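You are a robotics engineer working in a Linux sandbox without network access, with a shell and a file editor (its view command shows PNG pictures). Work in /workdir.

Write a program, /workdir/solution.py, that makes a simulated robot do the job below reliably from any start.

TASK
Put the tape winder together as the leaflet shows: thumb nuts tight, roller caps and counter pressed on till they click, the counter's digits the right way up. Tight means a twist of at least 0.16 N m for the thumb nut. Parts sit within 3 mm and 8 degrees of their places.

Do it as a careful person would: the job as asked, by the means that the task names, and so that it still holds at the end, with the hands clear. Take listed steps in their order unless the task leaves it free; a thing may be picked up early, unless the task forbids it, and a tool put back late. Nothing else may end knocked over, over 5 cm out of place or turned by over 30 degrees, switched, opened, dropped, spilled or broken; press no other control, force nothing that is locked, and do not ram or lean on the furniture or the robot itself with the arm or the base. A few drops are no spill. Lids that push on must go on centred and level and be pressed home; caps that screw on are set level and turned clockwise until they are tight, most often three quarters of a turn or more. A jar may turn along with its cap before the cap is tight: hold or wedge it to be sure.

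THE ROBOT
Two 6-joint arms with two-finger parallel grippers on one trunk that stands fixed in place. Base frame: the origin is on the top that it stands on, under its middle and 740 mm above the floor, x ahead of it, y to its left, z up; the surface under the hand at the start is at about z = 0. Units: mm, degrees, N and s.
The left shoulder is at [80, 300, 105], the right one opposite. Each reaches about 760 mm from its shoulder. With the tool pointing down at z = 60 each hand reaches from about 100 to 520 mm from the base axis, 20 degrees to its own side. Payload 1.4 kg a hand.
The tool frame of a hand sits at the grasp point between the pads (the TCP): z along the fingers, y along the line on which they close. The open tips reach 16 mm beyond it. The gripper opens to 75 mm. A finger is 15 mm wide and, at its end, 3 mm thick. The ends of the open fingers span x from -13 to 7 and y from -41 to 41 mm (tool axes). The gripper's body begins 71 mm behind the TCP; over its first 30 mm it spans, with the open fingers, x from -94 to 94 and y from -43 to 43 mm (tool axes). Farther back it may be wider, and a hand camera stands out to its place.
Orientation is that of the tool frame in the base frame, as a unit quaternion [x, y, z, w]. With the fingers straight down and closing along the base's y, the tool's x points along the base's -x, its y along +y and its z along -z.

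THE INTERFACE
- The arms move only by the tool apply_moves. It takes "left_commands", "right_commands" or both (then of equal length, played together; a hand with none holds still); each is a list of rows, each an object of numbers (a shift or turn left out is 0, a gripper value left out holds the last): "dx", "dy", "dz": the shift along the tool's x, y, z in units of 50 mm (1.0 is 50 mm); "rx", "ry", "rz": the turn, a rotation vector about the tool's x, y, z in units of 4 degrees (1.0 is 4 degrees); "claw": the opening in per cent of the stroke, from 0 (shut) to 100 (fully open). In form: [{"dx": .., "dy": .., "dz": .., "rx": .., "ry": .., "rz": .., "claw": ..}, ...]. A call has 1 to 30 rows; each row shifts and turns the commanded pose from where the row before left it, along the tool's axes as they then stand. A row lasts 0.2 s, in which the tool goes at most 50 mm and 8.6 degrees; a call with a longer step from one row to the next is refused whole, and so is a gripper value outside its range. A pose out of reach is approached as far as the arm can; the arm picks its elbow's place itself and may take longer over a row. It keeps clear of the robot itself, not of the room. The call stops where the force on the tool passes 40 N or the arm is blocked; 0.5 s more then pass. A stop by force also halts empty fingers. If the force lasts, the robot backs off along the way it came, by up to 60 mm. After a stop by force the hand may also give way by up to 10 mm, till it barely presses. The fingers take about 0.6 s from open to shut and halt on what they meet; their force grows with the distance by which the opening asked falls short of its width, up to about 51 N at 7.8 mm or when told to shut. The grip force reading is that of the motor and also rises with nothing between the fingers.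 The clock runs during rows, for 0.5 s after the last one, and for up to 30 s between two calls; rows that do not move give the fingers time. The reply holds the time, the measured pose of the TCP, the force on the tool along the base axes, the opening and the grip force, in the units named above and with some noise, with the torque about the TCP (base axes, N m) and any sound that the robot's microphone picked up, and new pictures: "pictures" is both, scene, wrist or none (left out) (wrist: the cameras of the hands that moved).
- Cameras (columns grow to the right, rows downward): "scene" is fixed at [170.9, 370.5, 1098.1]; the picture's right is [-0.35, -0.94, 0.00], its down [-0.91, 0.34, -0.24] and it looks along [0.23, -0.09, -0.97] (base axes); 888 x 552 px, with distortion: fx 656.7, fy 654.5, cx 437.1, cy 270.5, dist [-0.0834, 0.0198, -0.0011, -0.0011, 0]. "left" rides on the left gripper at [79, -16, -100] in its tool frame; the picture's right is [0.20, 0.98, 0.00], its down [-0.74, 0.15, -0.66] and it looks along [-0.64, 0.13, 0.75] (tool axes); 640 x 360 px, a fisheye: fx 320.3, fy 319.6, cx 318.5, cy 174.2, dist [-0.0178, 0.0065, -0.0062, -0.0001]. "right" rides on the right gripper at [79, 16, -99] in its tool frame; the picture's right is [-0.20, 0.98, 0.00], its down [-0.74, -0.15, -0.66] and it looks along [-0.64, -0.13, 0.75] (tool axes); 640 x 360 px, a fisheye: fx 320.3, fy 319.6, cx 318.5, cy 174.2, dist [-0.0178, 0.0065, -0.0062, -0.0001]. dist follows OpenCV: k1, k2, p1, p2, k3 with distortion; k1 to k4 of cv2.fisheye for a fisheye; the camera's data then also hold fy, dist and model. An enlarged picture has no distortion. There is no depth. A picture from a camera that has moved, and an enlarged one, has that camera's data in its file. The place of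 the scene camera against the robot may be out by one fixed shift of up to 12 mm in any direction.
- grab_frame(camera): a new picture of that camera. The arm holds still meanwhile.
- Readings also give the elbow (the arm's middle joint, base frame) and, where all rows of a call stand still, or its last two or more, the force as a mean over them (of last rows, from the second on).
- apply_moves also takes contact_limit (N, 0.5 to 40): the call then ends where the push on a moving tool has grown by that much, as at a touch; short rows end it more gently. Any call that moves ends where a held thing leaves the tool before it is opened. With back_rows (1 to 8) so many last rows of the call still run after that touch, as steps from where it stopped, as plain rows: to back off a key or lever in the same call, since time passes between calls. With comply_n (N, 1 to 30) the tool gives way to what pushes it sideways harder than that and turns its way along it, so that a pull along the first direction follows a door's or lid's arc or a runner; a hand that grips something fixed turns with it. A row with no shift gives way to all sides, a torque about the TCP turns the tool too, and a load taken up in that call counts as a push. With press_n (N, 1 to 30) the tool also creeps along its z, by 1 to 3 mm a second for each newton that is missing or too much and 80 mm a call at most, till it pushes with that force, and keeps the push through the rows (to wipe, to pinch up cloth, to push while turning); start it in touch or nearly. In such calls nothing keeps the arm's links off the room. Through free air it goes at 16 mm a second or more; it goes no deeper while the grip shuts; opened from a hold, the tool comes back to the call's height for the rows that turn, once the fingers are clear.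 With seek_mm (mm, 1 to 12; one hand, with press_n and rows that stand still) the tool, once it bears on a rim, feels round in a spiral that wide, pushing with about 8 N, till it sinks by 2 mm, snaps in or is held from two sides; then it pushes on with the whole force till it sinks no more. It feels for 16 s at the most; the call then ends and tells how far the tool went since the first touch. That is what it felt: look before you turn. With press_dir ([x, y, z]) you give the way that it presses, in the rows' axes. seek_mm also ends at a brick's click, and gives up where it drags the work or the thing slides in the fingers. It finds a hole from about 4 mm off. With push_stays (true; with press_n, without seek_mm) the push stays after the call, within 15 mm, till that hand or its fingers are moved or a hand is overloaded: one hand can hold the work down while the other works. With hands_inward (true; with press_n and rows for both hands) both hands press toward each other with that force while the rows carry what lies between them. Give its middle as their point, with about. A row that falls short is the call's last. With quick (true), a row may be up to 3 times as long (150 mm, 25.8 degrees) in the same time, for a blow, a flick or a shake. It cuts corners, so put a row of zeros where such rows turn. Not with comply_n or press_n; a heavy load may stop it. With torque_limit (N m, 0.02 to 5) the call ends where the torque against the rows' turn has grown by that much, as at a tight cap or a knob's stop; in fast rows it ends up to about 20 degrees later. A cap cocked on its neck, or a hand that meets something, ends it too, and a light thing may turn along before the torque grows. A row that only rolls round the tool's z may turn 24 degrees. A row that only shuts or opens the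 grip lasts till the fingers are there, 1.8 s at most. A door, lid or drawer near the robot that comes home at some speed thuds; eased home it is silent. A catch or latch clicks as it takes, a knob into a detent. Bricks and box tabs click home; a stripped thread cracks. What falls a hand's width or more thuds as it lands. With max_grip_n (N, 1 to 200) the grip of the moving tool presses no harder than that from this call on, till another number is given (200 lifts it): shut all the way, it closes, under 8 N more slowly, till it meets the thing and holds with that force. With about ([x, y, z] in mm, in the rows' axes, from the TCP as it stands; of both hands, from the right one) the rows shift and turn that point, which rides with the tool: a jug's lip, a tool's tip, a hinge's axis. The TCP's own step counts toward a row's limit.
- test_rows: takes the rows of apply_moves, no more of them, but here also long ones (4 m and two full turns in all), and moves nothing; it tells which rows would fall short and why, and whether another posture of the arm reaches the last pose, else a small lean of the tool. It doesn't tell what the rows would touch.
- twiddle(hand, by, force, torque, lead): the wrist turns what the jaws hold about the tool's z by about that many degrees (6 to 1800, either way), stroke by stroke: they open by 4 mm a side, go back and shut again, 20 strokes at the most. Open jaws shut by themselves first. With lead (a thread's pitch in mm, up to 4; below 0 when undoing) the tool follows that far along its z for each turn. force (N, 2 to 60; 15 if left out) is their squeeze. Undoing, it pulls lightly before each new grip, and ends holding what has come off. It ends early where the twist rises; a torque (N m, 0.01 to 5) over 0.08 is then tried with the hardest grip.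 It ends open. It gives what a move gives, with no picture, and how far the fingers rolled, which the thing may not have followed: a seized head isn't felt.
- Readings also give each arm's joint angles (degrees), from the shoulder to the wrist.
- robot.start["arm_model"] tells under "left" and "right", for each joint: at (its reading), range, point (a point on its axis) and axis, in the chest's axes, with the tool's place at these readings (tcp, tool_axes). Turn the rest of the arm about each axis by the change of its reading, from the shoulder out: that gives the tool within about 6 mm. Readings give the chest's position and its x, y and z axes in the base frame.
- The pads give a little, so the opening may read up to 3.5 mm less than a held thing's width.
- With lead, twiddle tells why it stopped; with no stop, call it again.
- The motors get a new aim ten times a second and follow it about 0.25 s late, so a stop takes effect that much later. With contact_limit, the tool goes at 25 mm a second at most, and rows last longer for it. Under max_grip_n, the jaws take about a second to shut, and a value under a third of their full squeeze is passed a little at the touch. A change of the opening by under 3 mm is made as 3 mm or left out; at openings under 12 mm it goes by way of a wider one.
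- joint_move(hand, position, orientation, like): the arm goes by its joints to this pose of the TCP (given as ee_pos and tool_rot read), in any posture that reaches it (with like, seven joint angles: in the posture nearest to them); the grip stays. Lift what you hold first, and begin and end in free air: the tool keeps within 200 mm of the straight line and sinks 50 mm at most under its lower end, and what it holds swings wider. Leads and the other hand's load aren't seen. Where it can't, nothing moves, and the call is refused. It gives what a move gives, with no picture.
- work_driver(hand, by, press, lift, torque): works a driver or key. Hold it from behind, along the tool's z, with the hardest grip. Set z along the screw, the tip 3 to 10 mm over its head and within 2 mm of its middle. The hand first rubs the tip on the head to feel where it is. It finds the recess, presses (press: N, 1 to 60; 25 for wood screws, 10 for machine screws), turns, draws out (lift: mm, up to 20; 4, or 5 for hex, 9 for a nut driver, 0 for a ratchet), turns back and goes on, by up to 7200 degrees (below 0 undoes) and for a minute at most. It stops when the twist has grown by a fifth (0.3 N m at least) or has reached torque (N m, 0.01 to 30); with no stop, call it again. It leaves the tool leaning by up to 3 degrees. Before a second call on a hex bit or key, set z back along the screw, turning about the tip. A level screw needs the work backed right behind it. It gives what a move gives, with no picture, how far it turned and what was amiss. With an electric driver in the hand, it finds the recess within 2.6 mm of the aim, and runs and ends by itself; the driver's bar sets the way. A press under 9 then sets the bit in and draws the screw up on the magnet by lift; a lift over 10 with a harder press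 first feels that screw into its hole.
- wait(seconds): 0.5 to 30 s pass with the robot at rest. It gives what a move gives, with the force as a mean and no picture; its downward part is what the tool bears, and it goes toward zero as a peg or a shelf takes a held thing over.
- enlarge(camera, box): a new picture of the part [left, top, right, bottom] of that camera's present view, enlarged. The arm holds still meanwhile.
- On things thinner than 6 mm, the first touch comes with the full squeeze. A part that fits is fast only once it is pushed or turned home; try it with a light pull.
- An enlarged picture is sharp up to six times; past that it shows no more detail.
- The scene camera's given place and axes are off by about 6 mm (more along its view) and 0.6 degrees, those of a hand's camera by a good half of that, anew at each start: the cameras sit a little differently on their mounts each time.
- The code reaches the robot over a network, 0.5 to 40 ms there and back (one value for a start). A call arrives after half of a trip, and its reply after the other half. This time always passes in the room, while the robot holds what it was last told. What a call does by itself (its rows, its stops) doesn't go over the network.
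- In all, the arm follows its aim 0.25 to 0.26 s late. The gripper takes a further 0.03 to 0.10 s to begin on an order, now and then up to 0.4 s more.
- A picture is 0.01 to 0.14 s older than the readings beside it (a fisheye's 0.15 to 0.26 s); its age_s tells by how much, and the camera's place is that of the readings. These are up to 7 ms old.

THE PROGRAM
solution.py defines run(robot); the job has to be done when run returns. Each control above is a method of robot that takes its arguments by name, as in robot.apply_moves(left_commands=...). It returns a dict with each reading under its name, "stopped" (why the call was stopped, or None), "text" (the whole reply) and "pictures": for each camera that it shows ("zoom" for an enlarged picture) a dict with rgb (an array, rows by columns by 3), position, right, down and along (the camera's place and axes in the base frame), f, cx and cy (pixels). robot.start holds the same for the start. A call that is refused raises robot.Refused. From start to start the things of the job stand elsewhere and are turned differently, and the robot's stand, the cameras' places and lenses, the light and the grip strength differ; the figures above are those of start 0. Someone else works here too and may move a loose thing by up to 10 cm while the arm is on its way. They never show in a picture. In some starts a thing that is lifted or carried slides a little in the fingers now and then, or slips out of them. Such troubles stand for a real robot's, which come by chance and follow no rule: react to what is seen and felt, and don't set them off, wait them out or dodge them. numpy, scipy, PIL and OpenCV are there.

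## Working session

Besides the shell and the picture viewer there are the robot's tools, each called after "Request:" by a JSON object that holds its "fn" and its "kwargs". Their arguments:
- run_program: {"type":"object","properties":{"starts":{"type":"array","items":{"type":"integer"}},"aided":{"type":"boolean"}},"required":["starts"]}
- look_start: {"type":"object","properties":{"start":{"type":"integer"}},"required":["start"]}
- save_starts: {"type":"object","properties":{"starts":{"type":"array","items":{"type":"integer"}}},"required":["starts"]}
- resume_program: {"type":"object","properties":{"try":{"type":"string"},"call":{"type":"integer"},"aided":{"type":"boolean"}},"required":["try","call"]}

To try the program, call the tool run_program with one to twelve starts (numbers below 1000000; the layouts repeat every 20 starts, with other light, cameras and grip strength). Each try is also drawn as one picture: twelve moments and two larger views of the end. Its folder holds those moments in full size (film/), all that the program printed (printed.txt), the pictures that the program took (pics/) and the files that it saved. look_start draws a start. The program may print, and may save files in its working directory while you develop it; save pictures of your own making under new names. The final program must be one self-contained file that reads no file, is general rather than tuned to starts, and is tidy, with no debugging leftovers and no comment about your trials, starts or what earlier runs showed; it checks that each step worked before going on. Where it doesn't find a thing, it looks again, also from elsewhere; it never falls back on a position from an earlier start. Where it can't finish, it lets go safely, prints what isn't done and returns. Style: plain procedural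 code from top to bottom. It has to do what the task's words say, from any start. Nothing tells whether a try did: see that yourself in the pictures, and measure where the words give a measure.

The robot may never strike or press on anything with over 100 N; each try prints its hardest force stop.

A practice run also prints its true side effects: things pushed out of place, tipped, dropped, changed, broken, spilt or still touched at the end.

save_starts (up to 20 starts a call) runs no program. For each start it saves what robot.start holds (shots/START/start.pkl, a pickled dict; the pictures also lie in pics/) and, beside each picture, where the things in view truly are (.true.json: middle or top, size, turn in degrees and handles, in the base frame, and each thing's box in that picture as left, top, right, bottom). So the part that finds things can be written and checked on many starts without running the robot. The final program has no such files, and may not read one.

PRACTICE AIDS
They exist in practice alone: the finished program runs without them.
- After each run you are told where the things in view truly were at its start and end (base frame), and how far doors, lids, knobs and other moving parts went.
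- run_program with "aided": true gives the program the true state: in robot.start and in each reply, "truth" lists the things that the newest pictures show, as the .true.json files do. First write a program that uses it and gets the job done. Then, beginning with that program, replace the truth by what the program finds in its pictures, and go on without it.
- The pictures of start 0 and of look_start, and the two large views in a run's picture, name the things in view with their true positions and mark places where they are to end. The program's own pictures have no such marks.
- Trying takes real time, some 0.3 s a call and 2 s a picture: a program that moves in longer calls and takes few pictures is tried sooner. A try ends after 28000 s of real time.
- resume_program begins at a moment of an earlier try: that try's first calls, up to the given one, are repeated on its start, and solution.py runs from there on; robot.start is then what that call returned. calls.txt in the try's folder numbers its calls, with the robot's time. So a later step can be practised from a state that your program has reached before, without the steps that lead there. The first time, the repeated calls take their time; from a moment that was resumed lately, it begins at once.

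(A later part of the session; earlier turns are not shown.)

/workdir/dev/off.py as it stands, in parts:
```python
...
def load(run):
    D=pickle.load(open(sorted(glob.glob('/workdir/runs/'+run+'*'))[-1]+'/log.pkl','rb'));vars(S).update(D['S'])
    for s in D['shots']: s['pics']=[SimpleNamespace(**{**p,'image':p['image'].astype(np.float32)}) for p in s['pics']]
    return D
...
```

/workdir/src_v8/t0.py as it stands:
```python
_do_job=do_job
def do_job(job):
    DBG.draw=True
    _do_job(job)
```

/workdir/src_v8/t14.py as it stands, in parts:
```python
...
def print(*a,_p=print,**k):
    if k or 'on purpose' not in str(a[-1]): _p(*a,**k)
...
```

```bash
cd /workdir; cat src/p5.py src/p6.py
```

```text
# ---------------------------------------------------------------- planning a grasp

SET_DOWN_TILTS = range(-43, 42, 4)


def grasp_pose(part, yaw, tilt, side=0):
    """The tool's pose with a standing or leaning part's axis between the pads and the fingertips at the part's height
    for that, or with a fallen part's thickest place between the pads."""
    T = hand_pose((0, 0, 0), yaw, tilt, side)
    tips = apply(T, [(x, y * grip_width(part, yaw) / 2, 16) for x in (-6, 7) for y in (-1, 1)])[:, 2].min()
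    if fallen(part):
        place = apply(part.pose, (0, 0, 0.6 * part.height)) - apply(T, (0, 0, 10))
        return shift(*place[:2], max(place[2], lowest(part.form, part.pose) + 2.5 - tips)) @ T
    pinch = apply(T, (0.6 + 0.15 * (tilt - 20), 0, 16))
    return part.pose @ turn(2, -heading(part.pose[:3, 0])) @ shift(-pinch[0], -pinch[1], part.grip_z - tips) @ T


def fallen(part):
    return lean(part.pose) > 33


def grip_width(part, yaw):
    """The part's width between fingers that face along yaw."""
    if part.name == 'counter':
        return 32 if abs(turn(2, yaw)[:3, 1] @ part.pose[:3, 1]) > 0.7 else 40
    return 24 if 'flange' in part.name else 2 * part.reach


def within_reach(T, spare=10):
    """Whether the arm reaches T with something to spare."""
    outward = polar(bearing(T[:3, 3]), spare, 0) - polar(0, 0, 0)
    return all(readings_for(shift(*way) @ T) is not None for way in (outward + (0, 0, 6), -outward))


def awkwardness(T, room):
    """A cost for working at T with that much room round the hand."""
    away = abs(wrap(heading(T[:3, 1]) - 90 - bearing(T[:3, 3])))
    return away / 10 + away**2 / 1000 + 1.5 * max(0, 16 - room) if room > 4 else np.inf


def grasp_cost(part, T, yaw):
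    """A cost for taking a part with the tool at T, which grows where a fingertip comes down near a tray's rim."""
    gap = min(75, grip_width(part, yaw) + 18)
    tips = apply(T, [(x, side * (gap / 2 + 2), 17) for x in (-6, 7) for side in (-1, 1)])
    near_rim = max(0, 8 - off_rims(tips).min()) * (tips[:, 2].min() < RIM_HEIGHT + 4)
    return awkwardness(T, clearance(T, gap, part)) + 3 * near_rim if within_reach(T) else np.inf


def off_upright(part, T):
    """How far a part at T is from standing; a ring may stand on either end."""
    return min(lean(T), 180 - lean(T)) if part.name in ('full roll', 'empty core', 'guide roller') else lean(T)


def plan_placing(part, grip, width, job):
    """The cost of the best way to seat a part that is held so, and its turn on the seat."""
    options = []
    for spin in [0] if part.keyed else range(0, 360, 10):
        T = S.base.pose @ job.seat @ turn(2, spin) @ inv(grip)
        swung = [S.base.pose @ job.seat @ turn(2, spin + side * job.swing) @ inv(grip) for side in (-1, 1)]
        poses = [shift(0, 0, z) @ P for P in [T] + swung for z in (0, job.top + 10)]
        if all(within_reach(P) for P in poses):
            room = min(clearance(T, width + 12, part), clearance(shift(0, 0, job.mouth) @ T, width, part))
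            options.append((awkwardness(T, room) + 3 * (not all(within_reach(P, 20) for P in poses)), spin))
    return min(options, default=(np.inf, None))


def plan_grasp(part, job, steepest):
    """The best yaw, tilt and sideways tilt to take a part for a job, or just to move it, or None."""
    yaws = bearing(part.pose[:3, 3]) + np.arange(-70, 71, 10)
    if part.name == 'counter':
        yaws = heading(part.pose[:3, 0]) + np.arange(0, 360, 90)
    options = []
    for tilt in range(10, steepest + 1, 3):
        for yaw in yaws:
            for side in (0, -5, 5, -10, 10) if part.name == 'counter' else (0,):
                cost = grasp_cost(part, grasp_pose(part, yaw, tilt, side), yaw)
                options.append((cost + 0.5 * abs(tilt - 16) + 0.7 * abs(side), yaw, tilt, side))
    best, choice = np.inf, None
    for cost, yaw, tilt, side in sorted(options):
        if cost < best and job:
            grip = inv(grasp_pose(part, yaw, tilt)) @ part.pose
            cost += plan_placing(part, grip, grip_width(part, yaw), job)[0]
        if cost < best:
            best, choice = cost, (yaw, tilt, side)
    note('plan', part.name, choice, best)
    return choice


def plan_righting(part):
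    """The best yaw, tilt and sideways tilt to take a fallen part so that the hand can turn it upright, or None."""
    yaws = bearing(part.pose[:3, 3]) + np.arange(-60, 61, 15)
    if lean(part.pose) < 160:
        yaws = heading(part.pose[:3, 2]) + np.array([0, 180])
    elif part.name == 'counter':
        yaws = heading(part.pose[:3, 0]) + np.arange(0, 360, 90)
    options = []
    for yaw in yaws:
        for tilt in range(-40, 46, 5):
            for side in range(-30, 31, 10):
                T = grasp_pose(part, yaw, tilt, side)
                cost = grasp_cost(part, T, yaw)
                if cost < np.inf:
                    left = min(off_upright(part, hand_pose((0, 0, 0), 0, turned_to) @ inv(T) @ part.pose)
                               for turned_to in SET_DOWN_TILTS)
                    options.append((max(left, 15) + 0.3 * cost + abs(side) + 5 * (tilt < 0), yaw, tilt, side))
    note('righting', part.name, min(options, default=None))
    return min(options)[1:] if options else None


def plan_setting_down():
    """The tool's pose that sets the held part on the table in front of the base, as nearly upright as it can, and
    facing as it will on the base if that matters."""
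    options = []
    for spot in apply(S.base.pose, [(x, y, 0) for x in (40, -20, -80, -140) for y in (-150, -175)]):
        for away in (-50, -25, 0, 25, 50):
            for tilt in SET_DOWN_TILTS:
                T = hand_pose((0, 0, 0), bearing(spot) + away, tilt)
                floor = min(lowest(S.held.form, T @ S.grip), apply(T, [(-6, 0, 17), (7, 0, 17)])[:, 2].min() - 1)
                T = shift(*spot[:2] - (T @ S.grip)[:2, 3], -floor) @ T
                askew = S.held.keyed * abs(heading((inv(S.base.pose) @ T @ S.grip)[:3, 0]))
                cost = off_upright(S.held, T @ S.grip) + 0.05 * abs(away) + 0.07 * askew + 0.02 * radius(spot)
                options.append((cost, T))
    for _, T in sorted(options, key=lambda option: option[0]):
        free = all(apart(T @ S.grip, other.pose) > S.held.reach + other.reach + 15
                   for other in S.things[1:] if other is not S.held and other.seat is None)
        if free and within_reach(T) and clearance(T, S.width + 12) > 6 and way_clearance(shift(0, 0, 22) @ T) > 6:
            return T
    raise Trouble('there is no place to set the ' + S.held.name + ' down')


def new_job(name, place, z, mouth, inside, play, top=0, cant=0, swing=0):
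    """Where a part goes on the base. Its foot meets its guide at the height mouth, with that much play, is on the
    guide below the height inside, and has to clear the height top before. It is offered with a cant, and needs room
    for a swing to both sides. The job keeps the heights as counted from the seat."""
    return SimpleNamespace(name=name, seat=shift(*place, z), mouth=mouth - z, inside=inside - z, play=play,
                           top=max(mouth, top) - z, cant=cant, swing=swing)


JOBS = ([new_job('counter', SOCKET, 14, 21.85, 19.5, 1.1)] +
        [new_job('lower flange', place, 17.5, 67.1, 65, 1.5) for place in SPINDLES] +
        [new_job('empty core', SPINDLES[1], 20.5, 37.5, 35, 1.1, top=67, cant=8),
         new_job('full roll', SPINDLES[0], 20.5, 37.5, 35, 1.1, top=67, cant=8),
         new_job('upper flange', SPINDLES[0], 40.7, 67.1, 65, 1.5),
         new_job('crank flange', SPINDLES[1], 40.7, 67.1, 65, 1.5)] +
        [new_job('thumb nut', place, 58.3, 67.1, 66.7, 1, swing=40) for place in SPINDLES[::-1]] +
        [new_job('guide roller', place, 17.5, 51.9, 49.5, 1.1) for place in PINS] +
        [new_job('roller cap', place, 44, 51.9, 50.9, 1) for place in PINS])


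# ---------------------------------------------------------------- taking a part

def joint_shifts(point, goal):
    """The turns of the waist, shoulder and wrist that bring a point on the hand to a goal, and the way in mm
    that each of them makes up."""
    carried = apply(inv(S.tool), point)
    joints = np.eye(6)[[0, 1, 3]]
    rates = np.array([apply(true_pose(S.q + 0.1 * unit), carried) - point for unit in joints]).T / 0.1
    turns = np.linalg.solve(rates, goal - point)
    return turns[:, None] * joints, turns * np.linalg.norm(rates, axis=0)


def settle(point, goal, tolerances):
    """Brings a point on the hand to a goal. Joints stick and jump, so each one that is too far off backs away and
    creeps in from the same side every time, until it comes to rest near enough."""
    carried = apply(inv(S.tool), point)
    for _ in range(4):
        turns, ways = joint_shifts(apply(S.tool, carried), goal)
        off = np.abs(ways) > tolerances
        if not off.any():
            return
        moving = turns[off].any(0)
        goal_q = S.q + turns[off].sum(0)
        end = goal_q - SAG + moving * (FRICTION + BACKLASH + S.bias)
        start = end - moving * (2 * (FRICTION + BACKLASH) + RUN_UP)
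        run_up = [end - moving * RUN_UP * share for share in np.linspace(0.9, 0, 7)]
        command([start, start] + run_up + [end], 12)
        S.bias = np.clip(S.bias + 0.5 * moving * (goal_q - S.q), -0.5, 0.5)
        note('   settle', ways, '->', joint_shifts(apply(S.tool, carried), goal)[1], S.bias)


def look_at_loose(part, slack):
    """Updates a loose part's pose from a close picture; tells whether it was seen there."""
    picture = close_picture(apply(part.pose, outer_points(part.form)), 2.5 * slack + 10)
    T, share = fit_loose(picture, part, 2.5, 0.2, slack) if lean(part.pose) < 4 else (None, 0)
    if share < 0.7:
        leaning = fit_loose(picture, part, 5, 5, slack)
        T, share = leaning if leaning[1] > share + 0.08 else (T, share)
    seen = share > 0.8 or share > 0.55 and colour_misfit(picture, part, T) < 2.2
    note('loose', part.name, T[:3, 3], 'moved', T[:3, 3] - part.pose[:3, 3], 'lean', lean(T), share, colour_misfit(picture, part, T)) if share else 0
    if seen:
        part.pose = T
    return seen


def miss(part, why):
    """Gives up this try at a part that is not as it seemed, after looking for it anew."""
    if part is not S.started:
        S.misses.append(middle(part))
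        rise(40)
        find_again(part)
    raise Trouble(why)


def follow(part, slack):
    if not look_at_loose(part, slack):
        miss(part, 'the ' + part.name + ' was not where it had been')


def look_in_hand():
    """Updates the held part's pose in the fingers; it may have slid, swung or been rolled by the pads."""
    part, spin = S.held, 2 if S.held.keyed else 0.01
    expected = S.tool @ S.grip
    picture = close_picture(apply(expected, outer_points(part.form)), 25)
    T, share = fit_thing(picture, part, expected, (2, 2, 2, 2, 2, spin), 2.5)
    pinch = hand_pose(apply(S.tool, (0, 0, 10)), heading(S.tool[:3, 1]) - 90, 0)
    for slide in (shift(0, 0, 5), shift(0, 0, -6), shift(6, 0, 0), shift(-6, 0, 0), turn(1, 10), turn(1, -10),
                  turn(0, 7), turn(0, -7), turn(1, 22), turn(1, -22), shift(0, 0, 10)):
        if share < 0.75:
            other = fit_thing(picture, part, pinch @ slide @ inv(pinch) @ expected, (3, 2, 4, 4, 6, 2 * spin), 3)
            T, share = other if other[1] > share + 0.05 else (T, share)
    note('held', part.name, untwist(inv(expected) @ T), share)
    if share < 0.5 or not holding():
        raise Trouble('the ' + part.name + ' was not seen in the fingers')
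    S.grip = inv(S.tool) @ T


def holding():
    return S.width - 5 < S.gap < S.width + 3


def take(part, yaw, tilt, side):
    S.width, was_fallen = grip_width(part, yaw), fallen(part)
    set_claw(S.width + 18)
    T = grasp_pose(part, yaw, tilt, side)
    travel(T, T[2, 3] + part.height - part.grip_z + 18)
    follow(part, 6)
    if fallen(part) != was_fallen:
        raise Trouble('the ' + part.name + ' does not lie as it seemed to')
    T = grasp_pose(part, yaw, tilt, side)
    steer([raised(T, T[2, 3] + 16), need(shift(0, 0, 4) @ T)], step=12)
    for _ in range(3):
        follow(part, 3)
        goal = grasp_pose(part, yaw, tilt, side)[:3, 3]
        ways = joint_shifts(S.tool[:3, 3], goal)[1]
        if (np.abs(ways) < 2).all():
            break
        settle(S.tool[:3, 3], goal, (1.8, 1.4, 1.6))
        if (np.abs(ways) < 7).all():
            break
    note('grasp miss', untwist(inv(S.tool) @ grasp_pose(part, yaw, tilt, side)))
    set_claw(0, part.squeeze)
    note('gap', S.gap, S.width, S.reply['left_finger_force'])
    if not holding():
        set_claw(S.width + 18)
        miss(part, 'the fingers did not close on the ' + part.name)
    if not part.keyed:
        part.pose = part.pose @ turn(2, heading(part.pose[:3, :3].T @ S.tool[:3, 1]) - 90)
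    S.held, S.grip = part, inv(S.tool) @ part.pose
    S.grip = shift(0, -apply(S.grip, (0, 0, part.grip_z + 5))[1], 0) @ S.grip


def lift():
    """Lifts the held part clear, also of any spindle or pin that it may be on."""
    foot = S.tool @ S.grip
    rise(max(25, (78 - foot[2, 3]) * over_plate(foot)))


def let_go():
    """Opens the fingers, takes them clear and returns the part that they held."""
    part = S.held
    relax()
    part.pose, S.held = S.tool @ S.grip, None
    set_claw(S.width + 12)
    rise(40)
    return part


def set_down():
    """Sets the held part on the table and returns it."""
    T = plan_setting_down()
    note('set down', T[:3, 3], lean(T @ S.grip))
    travel(T, T[2, 3] + 25)
    steer([need(shift(0, 0, 10) @ T), need(shift(0, 0, 2) @ T)], step=5)
    bear((0, 0, -1.5))
    return let_go()


# ---------------------------------------------------------------- putting a part on

def look_at_base():
    """Updates the poses of the base and of all that is on it, and returns the picture."""
    picture = box_picture(130, 0, 510, 230)
    T, share = fit_thing(picture, S.base, upright(S.base.pose), (3, 3, 1.5, 0.3, 0.3, 1), 3)
    if share < 0.6:
        wider = fit_thing(picture, S.base, upright(S.base.pose), (10, 10, 2, 0.3, 0.3, 4), 9)
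        T, share = wider if wider[1] > share + 0.04 else (T, share)
    note('base', untwist(inv(upright(S.base.pose)) @ T), share)
    if share < 0.42:
        rise(40)
        search_base()
        raise Trouble('the base was not where it had been')
    place_base(T)
    return picture


def look_at_work():
    """Updates the poses of the base and of the held part."""
    expected = S.tool @ S.grip
    T, share = fit_thing(look_at_base(), S.held, expected, (0.5, 0.5, 0.5, 0.5, 0.5, 0.5), 1.5)
    note('held?', untwist(inv(expected) @ T), share)
    if share < 0.6 or np.abs(untwist(inv(expected) @ T)).max() > 0.35 or not holding():
        look_in_hand()


def over_seat(job, spin, height, cant=0):
    """The tool's pose with the held part at a height over its seat, canted towards the hand."""
    return S.base.pose @ job.seat @ shift(0, 0, height) @ turn(2, spin) @ turn(1, -cant) @ inv(S.grip)


def off_seat(job):
    """The held part's pose as seen from its seat."""
    return inv(S.base.pose @ job.seat) @ S.tool @ S.grip


def way_to_mouth(job):
    """A canted ring aims a little short, so that its low side dips past the hub's edge."""
    aim = apply(S.base.pose @ job.seat, (0, 0, job.mouth)) - 0.2 * job.cant * (S.tool @ S.grip)[:3, 0]
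    return joint_shifts((S.tool @ S.grip)[:3, 3], aim)


def line_up(job, spin):
    """Brings the held part to where the shoulder alone will lower it onto its guide."""
    steer([need(over_seat(job, spin, job.mouth + 9, job.cant))], step=10)
    for _ in range(6):
        look_at_work()
        turns, ways = way_to_mouth(job)
        askew = angle_between(S.tool, over_seat(job, spin, 0, job.cant))
        note('line up', ways, 'askew', askew)
        if askew > 3:
            steer([need(over_seat(job, spin, job.mouth + 9, job.cant))], step=10)
        elif np.hypot(ways[0], ways[2]) < job.play and ways[1] > 1:
            return
        else:
            goal = true_pose(S.q + turns[0] + turns[2] + turns[1] * (1 - 7 / ways[1])) @ S.grip
            settle((S.tool @ S.grip)[:3, 3], goal[:3, 3], (0.6 * job.play, 3, 0.6 * job.play))
    raise Trouble('the ' + job.name + ' could not be lined up')


def bear(*forces):
    """Leads the joints so that the held part pushes with each of these forces in turn."""
    leads = [lead_for(S.q, force, S.grip[:3, 3]) for force in forces]
    command([S.q + lead + FRICTION * np.clip(lead, -1, 1) for lead in leads for _ in range(3)], step=12)


def relax():
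    command([S.q - SAG] * 2, step=12)


def on_guide(job):
    x, y, z = off_seat(job)[:3, 3]
    return z < job.inside and np.hypot(x, y) < 1.2 + 0.6 * (job.inside - z)


def put_on(job):
    """Carries the held part to its guide and lowers it onto that."""
    spin = plan_placing(S.held, S.grip, S.gap, job)[1]
    if spin is None:
        raise Trouble('the ' + job.name + ' cannot be put on as it lies in the fingers')
    travel(over_seat(job, spin, job.top + 16))
    look_at_work()
    if job.top > job.mouth:
        steer([need(over_seat(job, spin, job.top + 7))], step=10)
    for _ in range(6):
        line_up(job, spin)
        turns, ways = way_to_mouth(job)
        steer([S.q + turns[1] * (1 + 8 / ways[1])], step=3)
        for force in (4, 6, 6):
            if job.cant and (force == 4 or off_seat(job)[2, 3] > job.inside - 2.5):
                bear(2.5 * (S.tool @ S.grip)[:3, 0] + (0, 0, -force))
                note('   bear', untwist(off_seat(job)))
        if off_seat(job)[2, 3] > job.inside - 2.5:
            look_at_work()
        note('lowered', untwist(off_seat(job)), 'inside', job.inside, S.reply['left_contact_force'])
        if on_guide(job):
            return
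    raise Trouble('the ' + job.name + ' did not find its guide')


def spin_on_seat(job):
    return heading(off_seat(job)[:3, 0])


def slide_home(job):
    """Lowers the held part along its guide, and jiggles it where it sticks well above its seat."""
    spin = 0 if S.held.keyed else spin_on_seat(job)
    for _ in range(9):
        height = off_seat(job)[2, 3]
        heights = np.linspace(height, max(height - 14, 0), 4)[1:]
        steer([need(over_seat(job, spin, z)) for z in heights], step=5, pause=False, push=(0, 0, -3))
        note('down', untwist(off_seat(job)), S.reply['left_contact_force'])
        if off_seat(job)[2, 3] < 2 or height < 4:
            return
        if off_seat(job)[2, 3] > height - 2:
            bear((3, 0, -2), (-3, 0, -2), (0, 3, -2), (0, -3, -2), (0, 0, -2))


def press_home(job):
    """Presses the held part down, harder and harder, till it clicks. Only later attempts go up to the hardest push."""
    spin = 0 if S.held.keyed else spin_on_seat(job)
    steer([need(over_seat(job, spin, max(off_seat(job)[2, 3] - 4, 1)))], step=5, pause=False, push=(0, 0, -3))
    set_claw(0)
    for force in range(11, min(32 + 4 * S.attempt, 44), 4):
        if S.clicked:
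            return
        bear((0, 0, -force))
        note('press', force, S.reply['left_contact_force'], untwist(off_seat(job)))
    if not S.clicked:
        raise Trouble('the ' + job.name + ' did not click')


def stroke_ends(job, spin):
    """How far the hand can swing round the held nut to both sides."""
    def free(spin):
        return all(within_reach(T) and clearance(T, S.width + 12, S.held) > 4
                   for T in (over_seat(job, spin, 0), over_seat(job, spin, job.mouth)))

    first = last = spin
    while first < spin + 60 and free(first + 10):
        first += 10
    while last > spin - 60 and free(last - 10):
        last -= 10
    return first, last


def regrip(job, grip, spin, height, force):
    """Opens the fingers, swings them back round the nut and shuts them again."""
    relax()
    set_claw(S.width + 12)
    S.grip = grip
    spins = np.linspace(spin - (spin - spin_on_seat(job)) % 360, spin, 14)[1:]
    steer([need(over_seat(job, turned_to, height)) for turned_to in spins], pause=False)
    set_claw(0, force)
    S.grip = inv(S.tool) @ S.base.pose @ job.seat @ shift(0, 0, height) @ turn(2, spin)
    if not holding():
        raise Trouble('the fingers did not close on the thumb nut')


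def screw_home(job):
    """Turns the held nut clockwise, stroke by stroke, till it resists at its seat, and then tightens it."""
    grip, spin, height = S.grip, spin_on_seat(job), off_seat(job)[2, 3]
    first, last = stroke_ends(job, spin)
    set_claw(0, 14)
    for stroke in range(int(4000 / max(first - last, 40))):
        try:
            steer([need(over_seat(job, turned_to, height)) for turned_to in np.arange(spin - 5, last - 1, -5)],
                  pause=False, push=(0, 0, -3), torque_limit=0.18)
            height -= THREAD_PITCH * (spin - last) / 360
            resists = False
        except Stop:
            resists = 'torque' in S.reply['stopped']
        if resists or stroke % 4 == 0:
            relax()
            look_at_work()
            note('stroke', stroke, first - last, 'expected', height, untwist(off_seat(job)), resists)
            height = off_seat(job)[2, 3]
        if (resists or height < -0.2) and height < 1:
            regrip(job, grip, spin_on_seat(job) + max(wrap(first - 10 - spin_on_seat(job)), 1), height, 40)
            if tighten(job, height, last):
                return
        spin = first
        regrip(job, grip, spin, height, 14)
    raise Trouble('the thumb nut did not come tight')


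def tighten(job, height, last):
    """Turns the nut on in small steps till the twist is well over what is asked, or the stroke is used up."""
    spin = spin_on_seat(job)
    for turned_to in spin - np.arange(1.5, min((spin - last) % 360, 45), 1.5):
        steer([need(over_seat(job, turned_to, height))], pause=False, push=(0, 0, -2))
        twist_on_nut = S.reply['left_wrist_torque'][2]
        note('   tighten', turned_to, spin_on_seat(job), twist_on_nut, (S.aim - S.q)[5])
        if twist_on_nut > TIGHT and (S.q - S.aim)[5] * STIFFNESS[5] > TIGHT:
            return True
    return False
```

```bash
cd /workdir; cat src/p7.py src/p8.py src/dbg.py src/t0.py src/t23.py
```

```text
# ---------------------------------------------------------------- drawing a far part nearer

def free_spots(part):
    """Nearer places to which a part can slide in a straight line without meeting a tray's rim or another thing."""
    start, ticks = part.pose[:3, 3], np.arange(-160, 161, 10)
    spots = start + [(x, y, 0) for x in ticks for y in ticks if radius(start + (x, y, 0)) < radius(start) - 12]
    ways = np.linspace(start, spots, 24)
    room = np.min([off_rims(ways), (np.abs(apply(inv(S.base.pose), ways)[..., :2]) - (135, 80)).max(-1)] +
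                  [np.linalg.norm((ways - other.pose[:3, 3])[..., :2], axis=-1) - other.reach
                   for other in S.things[1:] if other is not part], axis=0) - part.reach - 5
    return spots[(room >= np.minimum(room[0] - 1, 0)).all(0) & (room[-1] > 0)]


def fingertip_pose(point, tilt, roll):
    """The tool's pose with the lowest corner of the shut fingers at a point."""
    T = hand_pose((0, 0, 0), bearing(point), tilt) @ turn(2, roll)
    tips = apply(T, [(x, y, 17) for x in (-6, 0.5, 7) for y in (-2.8, 2.8)])
    return shift(*(point - np.r_[tips[:, :2].mean(0), tips[:, 2].min()])) @ T


def finger_place(part, tilt, roll):
    """Where a fingertip can drag a part: on the near side of a flange's disc, in a ring's hole, else on the top.
    None if that is out of reach."""
    foot = part.pose[:3, 3]
    places = [foot + (0, 0, part.height - 5 * (part.name in ('full roll', 'empty core')))]
    if 'flange' in part.name:
        places = [polar(bearing(foot), radius(foot) - inset, foot[2] + 3) for inset in range(27, 41, 2)]
    return next((place for place in places
                 if readings_for(fingertip_pose(place + (0, 0, 4), tilt, roll)) is not None), None)


def plan_drag(part):
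    """The tilt and roll of the hand, and the way for the part, that bring it nearest, or None. A finger that lies
    flatter than these attitudes allow does not touch with its pad, and slides."""
    foot, options = part.pose[:3, 3], []
    find_tray(look_towards(polar(bearing(foot), radius(foot) - 50, 0)), 0)
    attitudes = [(tilt, roll) for tilt in (25, 30, 35, 40) for roll in (0, -45, -90, 90)]
    spots = free_spots(part)
    for tilt, roll in attitudes + [(42, -98), (42, 98), (44, -107), (44, 107)]:
        start = finger_place(part, tilt, roll)
        if start is not None and clearance(fingertip_pose(start, tilt, roll), 0, part) > 5:
            awkward = 0.3 * tilt + 0.03 * abs(roll) + 2 * (radius(foot) - radius(start))
            awkward += 10 * (not within_reach(fingertip_pose(start, tilt, roll)))
            options += [(max(radius(foot + way), 550) + 0.15 * np.linalg.norm(way) + awkward, tilt, roll, start, way)
                        for way in spots - foot]
    for _, tilt, roll, start, way in sorted(options, key=lambda option: option[0]):
        if all(clearance(fingertip_pose(start + share * way, tilt, roll), 0, part) > 7 for share in (1, 0.7, 0.35)):
            return tilt, roll, way
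    return None


def drag(part, tilt, roll, way):
    """Lays a fingertip on a part that is too far to grasp and slides it nearer, as long as it follows. The strokes
    are brisk, since the pad creeps on a slow one. The light core is only hooked, as a push would cock it."""
    note('drag', tilt, roll, way)
    set_claw(0)
    T = fingertip_pose(finger_place(part, tilt, roll), tilt, roll)
    travel(T, T[2, 3] + 36)
    follow(part, 8)
    start = finger_place(part, tilt, roll)
    if start is None:
        return
    T = fingertip_pose(start, tilt, roll)
    steer([raised(T, T[2, 3] + 12), need(shift(0, 0, 2) @ T)], step=10)
    length, force = np.linalg.norm(way), 0 if part.name == 'empty core' else 5
    steer([need(T)], push=(0, 0, -force))
    note('finger', (S.tool - T)[:3, 3], S.reply['left_contact_force'])
    for mark in np.linspace(12, length, int(length / 22) + 2):
        held, before = inv(S.tool) @ part.pose, part.pose
        goal = need(fingertip_pose(start + mark / length * way, tilt, roll))
        steer([goal], step=45, pause=False, push=force * (0.37 * way / length - (0, 0, 1)))
        note('finger', (S.tool - true_pose(goal))[:3, 3], S.reply['left_contact_force'])
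        part.pose = shift(*(S.tool @ held - before)[:2, 3], 0) @ before
        if not look_at_loose(part, 8):
            part.pose = before
            break
        if np.linalg.norm(apply(inv(part.pose) @ S.tool, (0, 0, 17))[:2]) > part.reach - 3 or lean(part.pose) > 8:
            break
    relax()
    rise(35)


# ---------------------------------------------------------------- the job

def nearest_loose(name):
    loose = [part for part in known(name) if part.seat is None]
    return min(loose, default=None, key=lambda part: radius(part.pose[:3, 3]))


def fetch(job):
    """Takes the nearest loose part for a job. One that is too far is drawn nearer first, and one that has fallen over
    or cannot be put on as it lies is set down anew."""
    for _ in range(7):
        if not nearest_loose(job.name):
            search(job.name, S.base.pose[:3, 3])
        part = nearest_loose(job.name)
        steepest = 34 if part.reach > 27 else 46
        grasp = None if fallen(part) else plan_grasp(part, job, steepest)
        way = plan_drag(part) if not grasp and radius(part.pose[:3, 3]) > 480 and not over_plate(part.pose) else None
        if way and not (fallen(part) and plan_righting(part)):
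            drag(part, *way)
            continue
        grasp = None if fallen(part) else grasp or plan_grasp(part, job, 46)
        if grasp:
            return take(part, *grasp)
        grasp = plan_righting(part) if fallen(part) else plan_grasp(part, None, 46)
        if not grasp:
            find_again(part)
            break
        take(part, *grasp)
        lift()
        look_in_hand()
        find_again(set_down())
    raise Trouble('no way was found to take the ' + job.name)


def look_at_seat(job, part):
    """Looks for a part on its guide; if it is there, updates its pose and returns that as seen from its seat."""
    picture = look_at_base()
    seat = S.base.pose @ job.seat
    fits = []
    for height in np.arange(0, job.mouth + 3, 4):
        expected = seat @ shift(0, 0, height)
        fits.append(fit_thing(picture, part, expected, (0.7, 0.7, 3, 1.5, 1.5, 5 if part.keyed else 0.01), 2.5))
        if fits[-1][1] > 0.75:
            break
    T, share = max(fits, key=lambda fit: fit[1])
    note('on seat', part.name, untwist(inv(seat) @ T), share, colour_misfit(picture, part, T))
    if share > 0.5 and colour_misfit(picture, part, T) < 2.2:
        part.pose = T
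        return inv(seat) @ T
    return None


def seated(job, part):
    T = look_at_seat(job, part)
    return T is not None and np.linalg.norm(T[:3, 3]) < 2.5 and angle_between(np.eye(4), T) < 6


def job_below(job):
    """The job whose part lies right under this job's part, or None."""
    stack = [other for other in JOBS if apart(other.seat, job.seat) < 1 and other.seat[2, 3] < job.seat[2, 3]]
    return max(stack, default=None, key=lambda other: other.seat[2, 3])


def still_there(job):
    """Looks from several distances for the part of a finished job, and forgets it if it has left its place."""
    for part in known(job.name):
        if part.seat is not None and apart(part.seat, job.seat) < 1:
            for distance in (200, 260, 230):
                look_towards(apply(S.base.pose @ job.seat, (0, 0, 0)), distance)
                if look_at_seat(job, part) is not None:
                    return True
            forget(part)
    return False


def fit_part(job):
    """One try at a job; a part that is on its guide already is taken there. Tells whether the job could be done, which
    is not so if the part below has left its place."""
    if S.started:
        grasp = plan_grasp(S.started, job, 46)
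        if not grasp:
            raise Trouble('there is no way to take the ' + job.name + ' again')
        take(S.started, *grasp)
    elif not S.held:
        fetch(job)
    if not (S.started and on_guide(job)):
        S.started, S.clicked = None, False
        lift()
        look_in_hand()
        if job_below(job) and not still_there(job_below(job)):
            find_again(set_down())
            return False
        put_on(job)
    S.started = S.held
    {'counter': press_home, 'roller cap': press_home, 'thumb nut': screw_home}.get(job.name, slide_home)(job)
    part = let_go()
    if not seated(job, part):
        raise Trouble('the ' + job.name + ' was not seen at its place')
    part.seat = job.seat
    return True


def recover(job, keep):
    """Gets the hand clear after a trouble and finds out where the part has got to. A part that is still held well
    may be kept in the fingers."""
    part = S.held or S.started
    if S.held and not S.started:
        set_claw(0, part.squeeze)
        if holding() and keep:
            return
        if holding():
            lift()
            return find_again(set_down())
    if S.held:
        let_go()
    else:
        relax()
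        rise(40)
    S.started = None
    if part and over_plate(part.pose):
        look_towards(apply(S.base.pose @ job.seat, (0, 0, 0)), 200)
        if look_at_seat(job, part) is not None:
            S.started = part
            return
    if part:
        find_again(part)


def do_job(job):
    S.started, S.clicked, S.misses = None, False, []
    for S.attempt in range(12):
        try:
            if S.attempt:
                recover(job, S.attempt % 2)
            return fit_part(job)
        except Trouble as trouble:
            note('TROUBLE', trouble)
            print('Trying again:', trouble)
    raise Trouble('the ' + job.name + ' could not be fitted')


def crank_askew(crank):
    """Looks how far the crank has turned from the way that the leaflet shows."""
    picture = look_at_base()
    T, share = fit_loose(picture, crank, 1, 0.2, 2)
    if share < 0.5:
        raise Trouble('the crank was not seen')
    angle = heading((inv(S.base.pose) @ T)[:3, 0])
    note('crank', angle, share)
    crank.seat = shift(*crank.seat[:3, 3]) @ turn(2, angle)
    place_base(S.base.pose)
    return angle


def knob_poses(crank, by, yaw, tilt):
    """The tool's poses that swing the crank's knob round by an angle, facing along yaw halfway."""
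    T = hand_pose((0, 0, 0), yaw - by / 2, tilt)
    grip = inv(crank.pose) @ shift(*apply(crank.pose, (*KNOB, 8)) - apply(T, (0, 0, 16))) @ T
    return [crank.pose @ turn(2, angle) @ grip for angle in np.linspace(0, by, 6)]


def swing_crank(crank, by):
    """Leads the crank's knob round between the fingers, without squeezing it."""
    def cost(attitude):
        return max(awkwardness(T, clearance(T, 24, crank)) if within_reach(T) else np.inf
                   for T in knob_poses(crank, by, *attitude))

    tangents = heading(crank.pose[:3, 0]) + by / 2 + np.array([0, 180, -25, 25, 155, 205, -50, 50, 130, 230])
    attitude = min(((yaw, tilt) for yaw in tangents for tilt in (12, 20, 28)), key=cost)
    note('knob', attitude, cost(attitude))
    if cost(attitude) == np.inf:
        raise Trouble('the crank cannot be reached')
    set_claw(24)
    travel(shift(0, 0, 35) @ knob_poses(crank, by, *attitude)[0])
    steer([need(shift(0, 0, 14) @ knob_poses(crank, by, *attitude)[0])], step=10)
    look_at_base()
    poses = knob_poses(crank, by, *attitude)
    steer([need(poses[0])], step=5)
    set_claw(13)
    note('knob gap', S.gap, (S.tool - poses[0])[:3, 3], S.reply['left_finger_force'])
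    steer([need(T) for T in poses[1:]], step=10, pause=False)
    note('knob miss', (S.tool - poses[-1])[:3, 3], S.reply['left_contact_force'])
    set_claw(24)
    rise(40)
    crank.seat = crank.seat @ turn(2, by)
    place_base(S.base.pose)


def square_crank():
    """The crank turns freely and may have moved since it was put on: swings it back to how the leaflet shows it, each
    further time beyond that by what the swing before fell short. Tells whether it stands so."""
    crank, aim = known('crank flange')[0], None
    for _ in range(7):
        try:
            look_towards(crank.pose[:3, 3], 210)
            angle = crank_askew(crank)
            if abs(angle) < 5:
                return True
            aim = 0 if aim is None or abs(angle) > 15 else np.clip(aim - 0.7 * angle, -12, 12)
            swing_crank(crank, np.clip(aim - angle, -50, 50))
        except Trouble as trouble:
            note('TROUBLE', trouble)
            print('Trying again:', trouble)
            set_claw(24)
            rise(40)
    return False


def withdraw():
    """Lets go of what is held and takes the hand clear."""
    try:
        if S.held and not S.started and holding():
            lift()
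            set_down()
        elif S.held:
            let_go()
        travel(hand_pose(polar(10, 200, 200), 10, 20))
    except Trouble as trouble:
        print('The hand could not withdraw fully:', trouble)


def assemble(left):
    """Works off the list of jobs. A part that has left its place before it is covered is put on anew."""
    for _ in range(2 * len(left)):
        job = left[0]
        note('=====', job.name, checkpoint(job.name))
        if not do_job(job):
            left.insert(0, job_below(job))
            print('The', left[0].name, 'has left its place.')
            continue
        left.pop(0)
        if not left:
            return
        if job.name == 'thumb nut' and left[0].name != job.name:
            square_crank()
    raise Trouble('parts keep leaving their places')


def run(robot):
    left, squared = list(JOBS), False
    try:
        begin(robot)
        calibrate_arm()
        survey()
        assemble(left)
        note('=====', 'crank', checkpoint())
        squared = square_crank()
    except (Trouble, robot.Refused) as trouble:
        print('Giving up:', trouble)
    withdraw()
    names = [job.name for job in left] + ['direction of the crank'] * (not squared)
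    print('Not done: ' + ', '.join(names) if names else 'The tape winder is put together.')


# ================= development hooks
import pickle,time,traceback
np.set_printoptions(precision=2,suppress=True,linewidth=200)
DBG=SimpleNamespace(draw=False,n=0,moves=[],shots=[],calls=0,cmd=np.eye(4),t0=time.time())
def note(*w):
    with open('log.txt','a') as f: print('[%d]'%DBG.calls,*[round(float(x),2) if isinstance(x,(float,np.floating)) else x for x in w],file=f)
class Spy:
    def __init__(s,r): s.r=r;s.start=r.start;s.Refused=r.Refused
    def __getattr__(s,k):
        def f(**a):
            DBG.calls+=1
            for r in a.get('left_commands',[]): DBG.cmd=DBG.cmd@twist([r.get(n,0)*u for n,u in zip(('dx','dy','dz','rx','ry','rz'),(50,50,50,4,4,4))])
            o=getattr(s.r,k)(**a)
            if k not in('enlarge','grab_frame','test_rows'):
                L=[l for l in o['text'].split('\n') if l.strip() and not l.startswith(('left joints','right joints','left_','right_','chest','t:','stops so far'))]
                if 0: pass
                elif L: note('   >>',k,{x:y for x,y in a.items() if 'commands' not in x},'|',' / '.join(L))
            return o
        return f
_take_in=take_in
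def take_in(r):
    _take_in(r)
    DBG.moves.append(dict(cmd=DBG.cmd,raw=np.delete(r['left_joint angles'],2),pos=r['left_ee_pos'],rot=r['left_tool_rot'],call=DBG.calls,t=r['t'],aim=(S.q if S.aim is None else S.aim).copy(),q=S.q.copy(),tool=S.tool,F=r['left_contact_force'],M=r['left_wrist_torque'],gap=S.gap,gf=r['left_finger_force'],stopped=r['stopped'],held=S.held.name if S.held else None))
def overlay(picture,T,edges,tag):
    img=picture.image.astype(np.uint8).copy();k=1.5
    img=cv2.resize(img,None,fx=k,fy=k,interpolation=cv2.INTER_CUBIC)
    if len(edges):
        for u in project(picture,apply(T,edges[:,:3])): cv2.circle(img,tuple(np.round(((u+.5)*k-.5)*16).astype(int).tolist()),14,(255,0,255),-1,cv2.LINE_AA,4)
    cv2.putText(img,'%d c%d %s'%(DBG.n,DBG.calls,tag),(4,22),0,.8,(255,255,0),2,cv2.LINE_AA)
    cv2.imwrite('v%04d_c%d.jpg'%(DBG.n,DBG.calls),img[...,::-1],[1,88]);DBG.n+=1
_fit_thing=fit_thing
def fit_thing(picture,thing,expected,spread,slack):
    T,share=_fit_thing(picture,thing,expected,spread,slack);pictures=[picture]
    if getattr(DBG,'draw',True):
        for p in pictures: overlay(p,T,visible_edges(p,thing,T),'%s %.2f'%(thing.name,share))
        if getattr(DBG,'keep',False): DBG.shots.append(dict(call=DBG.calls,name=thing.name,T=T,expected=expected,share=share,held=thing is S.held,pics=[{**{k:v for k,v in vars(p).items() if not k.startswith('tensor')},'image':p.image.round().astype(np.uint8)} for p in pictures]))
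    return T,share
def checkpoint(tag=''):
    pickle.dump({k:v for k,v in vars(S).items() if k not in('robot','reply')},open('ck%d.pkl'%DBG.calls,'wb'))
def restore(robot,run,call):
    import glob
    d=glob.glob('/workdir/runs/%s*'%run)[0];c=max(k for k in (int(f.split('/ck')[1][:-4]) for f in glob.glob(d+'/ck*.pkl')) if k<=call)
    S.origin=np.eye(4);vars(S).update(pickle.load(open(d+'/ck%d.pkl'%c,'rb')));S.robot=robot;S.reply=robot.start;DBG.calls=call;DBG.draw=DBG.keep=True;S.command=getattr(S,'command',forward(S.aim));S.started=getattr(S,'started',None);S.clicked=getattr(S,'clicked',False)
    S.base.form=BASE;S.base.plain=1
    if not hasattr(S,'trays'): S.trays={0:S.base.pose@shift(-285,76,0),1:S.base.pose@shift(285,76,0)}
    if c!=call:
        S.aim=[m for m in pickle.load(open(d+'/log.pkl','rb'))['moves'] if m['call']<=call][-1]['aim'];take_in(robot.start);anchor()
    for p in S.things:
        if p.name in KINDS: vars(p).update(vars(KINDS[p.name]))
_run=run
def run(robot):
    try: _run(Spy(robot))
    except Exception: note(traceback.format_exc());print(traceback.format_exc()[-600:])
    note('real s',time.time()-DBG.t0,'sim t',S.reply['t'])
    pickle.dump(dict(moves=DBG.moves,shots=DBG.shots,S={k:v for k,v in vars(S).items() if k not in('robot','reply')}),open('log.pkl','wb'))
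_do_job=do_job
def do_job(job):
    DBG.draw=True
    return _do_job(job)
_still=still_there
FAKED=set()
def still_there(job):
    ok=_still(job)
    i=[j is job for j in JOBS].index(True)
    mine=(2,3,6,10) if S.base.pose[0,3]>420 else (1,4,5,11)
    if ok and i in mine and i not in FAKED:
        FAKED.add(i)
        forget(next(p for p in known(job.name) if p.seat is not None and apart(p.seat,job.seat)<1))
        return False
    return ok
```

```bash
cd /workdir; ls shots | tr '\n' ' '; ls shots/0; ls shots/0/pics; python3 - <<'E'
import json,glob,numpy as np
for s in range(20):
    f=glob.glob(f'/workdir/shots/{s}/**/*scene.true.json',recursive=True)
    if not f: continue
    d=json.load(open(f[0]))
    if s==0: print(str(d)[:900])
E
```

```text
0 1 10 11 12 13 14 15 16 17 18 19 2 3 4 5 6 7 8 9 pics
start.pkl
000_left.json
000_left.png
000_left.true.json
000_right.json
000_right.png
000_right.true.json
000_scene.json
000_scene.png
000_scene.true.json
{'time_s': 0.0, 'things': [{'name': 'winder base', 'centre': [438.0, 298.0, 34.0], 'size': [270.0, 160.0, 67.0], 'yaw': -131.0, 'tilt': 0, 'foot_top_z': [0.0, 67.0], 'box': [326, 205, 510, 345]}, {'name': 'lower flange', 'centre': [778.0, 445.0, 14.0], 'size': [90.0, 90.0, 20.0], 'yaw': -135.0, 'tilt': 0, 'foot_top_z': [4.0, 24.0], 'box': [253, 109, 303, 155]}, {'name': 'lower flange', 'centre': [693.0, 361.0, 14.0], 'size': [90.0, 90.0, 20.0], 'yaw': -135.0, 'tilt': 0, 'foot_top_z': [4.0, 24.0], 'box': [312, 132, 362, 180]}, {'name': 'full roll', 'centre': [701.0, 539.0, 14.0], 'size': [58.0, 58.0, 20.0], 'yaw': -135.0, 'tilt': 0, 'foot_top_z': [4.0, 24.0], 'box': [220, 166, 256, 200]}, {'name': 'upper flange', 'centre': [375.0, 42.0, 12.0], 'size': [90.0, 90.0, 16.0], 'yaw': -135.0, 'tilt': 0, 'foot_top_z': [4.0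, 20.0], 'box': [546, 232, 599, 283]}, {'name': 'empty core', 'centre': [64
```

```bash
cd /workdir; python3 - <<'E'
import json,glob,numpy as np
for s in range(20):
    f=glob.glob(f'/workdir/shots/**/*scene.true.json',recursive=True)
fs=sorted(glob.glob('/workdir/shots/**/*scene.true.json',recursive=True))
print(len(fs))
for f in fs:
    d=json.load(open(f))['things']
    b=[t for t in d if t['name']=='winder base'][0]
    c=np.array(b['centre'][:2]);a=np.radians(b['yaw']);R=np.array([[np.cos(a),np.sin(a)],[-np.sin(a),np.cos(a)]])
    P=np.array([t['centre'][:2] for t in d if t['name'] in('lower flange','full roll','upper flange','empty core','crank flange','thumb nut','guide roller','roller cap','counter')])
    L=(P-c)@R.T
    print(f[-32:],c,b['yaw'],len(P),'miny',P[P[:,1].argmin()],'maxdist',np.linalg.norm(P-c,axis=1).max().round(),'local',L.min(0).round(),L.max(0).round())
E
```

```text
20
shots/0/pics/000_scene.true.json [438. 298.] -131.0 15 miny [290. -42.] maxdist 371.0 local [-354.  -38.] [370. 160.]
shots/1/pics/000_scene.true.json [373. 290.] -131.0 15 miny [219. -42.] maxdist 368.0 local [-357.  -47.] [367. 150.]
hots/10/pics/000_scene.true.json [419. 243.] -135.0 15 miny [259. -90.] maxdist 370.0 local [-359.  -26.] [368. 126.]
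hots/11/pics/000_scene.true.json [404. 274.] -133.0 15 miny [219. -42.] maxdist 380.0 local [-349.  -68.] [376. 105.]
hots/12/pics/000_scene.true.json [430. 302.] -134.0 15 miny [290. -42.] maxdist 376.0 local [-359.  -10.] [365. 151.]
hots/13/pics/000_scene.true.json [418. 322.] -133.0 15 miny [241.  -5.] maxdist 375.0 local [-353.  -55.] [374. 129.]
hots/14/pics/000_scene.true.json [443. 295.] -128.0 15 miny [290. -42.] maxdist 371.0 local [-351.  -62.] [371. 172.]
hots/15/pics/000_scene.true.json [435. 291.] -133.0 15 miny [290. -42.] maxdist 376.0 local [-363.  -27.] [361. 146.]
hots/16/pics/000_scene.true.json [438. 285.] -135.0 15 miny [290. -42.] maxdist 376.0 local [-366.  -21.] [358. 127.]
hots/17/pics/000_scene.true.json [442. 289.] -131.0 15 miny [272. -37.] maxdist 370.0 local [-359.  -64.] [366. 151.]
hots/18/pics/000_scene.true.json [390. 282.] -137.0 15 miny [219. -42.] maxdist 374.0 local [-352.  -32.] [373. 120.]
hots/19/pics/000_scene.true.json [392. 275.] -136.0 15 miny [219. -42.] maxdist 371.0 local [-355.  -42.] [369. 108.]
shots/2/pics/000_scene.true.json [470. 282.] -138.0 15 miny [290. -42.] maxdist 381.0 local [-344.  -36.] [380. 120.]
shots/3/pics/000_scene.true.json [433. 311.] -133.0 15 miny [290. -42.] maxdist 381.0 local [-350.  -12.] [375. 161.]
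shots/4/pics/000_scene.true.json [423. 244.] -140.0 15 miny [255. -78.] maxdist 371.0 local [-353.  -42.] [371. 139.]
shots/5/pics/000_scene.true.json [445. 289.] -134.0 15 miny [290. -42.] maxdist 368.0 local [-358.  -30.] [366. 131.]
shots/6/pics/000_scene.true.json [411. 275.] -135.0 15 miny [255. -78.] maxdist 386.0 local [-342.   -9.] [383. 139.]
shots/7/pics/000_scene.true.json [379. 283.] -136.0 15 miny [219. -42.] maxdist 366.0 local [-359.  -28.] [365. 123.]
shots/8/pics/000_scene.true.json [444. 296.] -141.0 15 miny [290. -42.] maxdist 372.0 local [-353.  -27.] [370. 166.]
shots/9/pics/000_scene.true.json [447. 295.] -138.0 15 miny [290. -42.] maxdist 374.0 local [-352.  -11.] [372. 145.]
```

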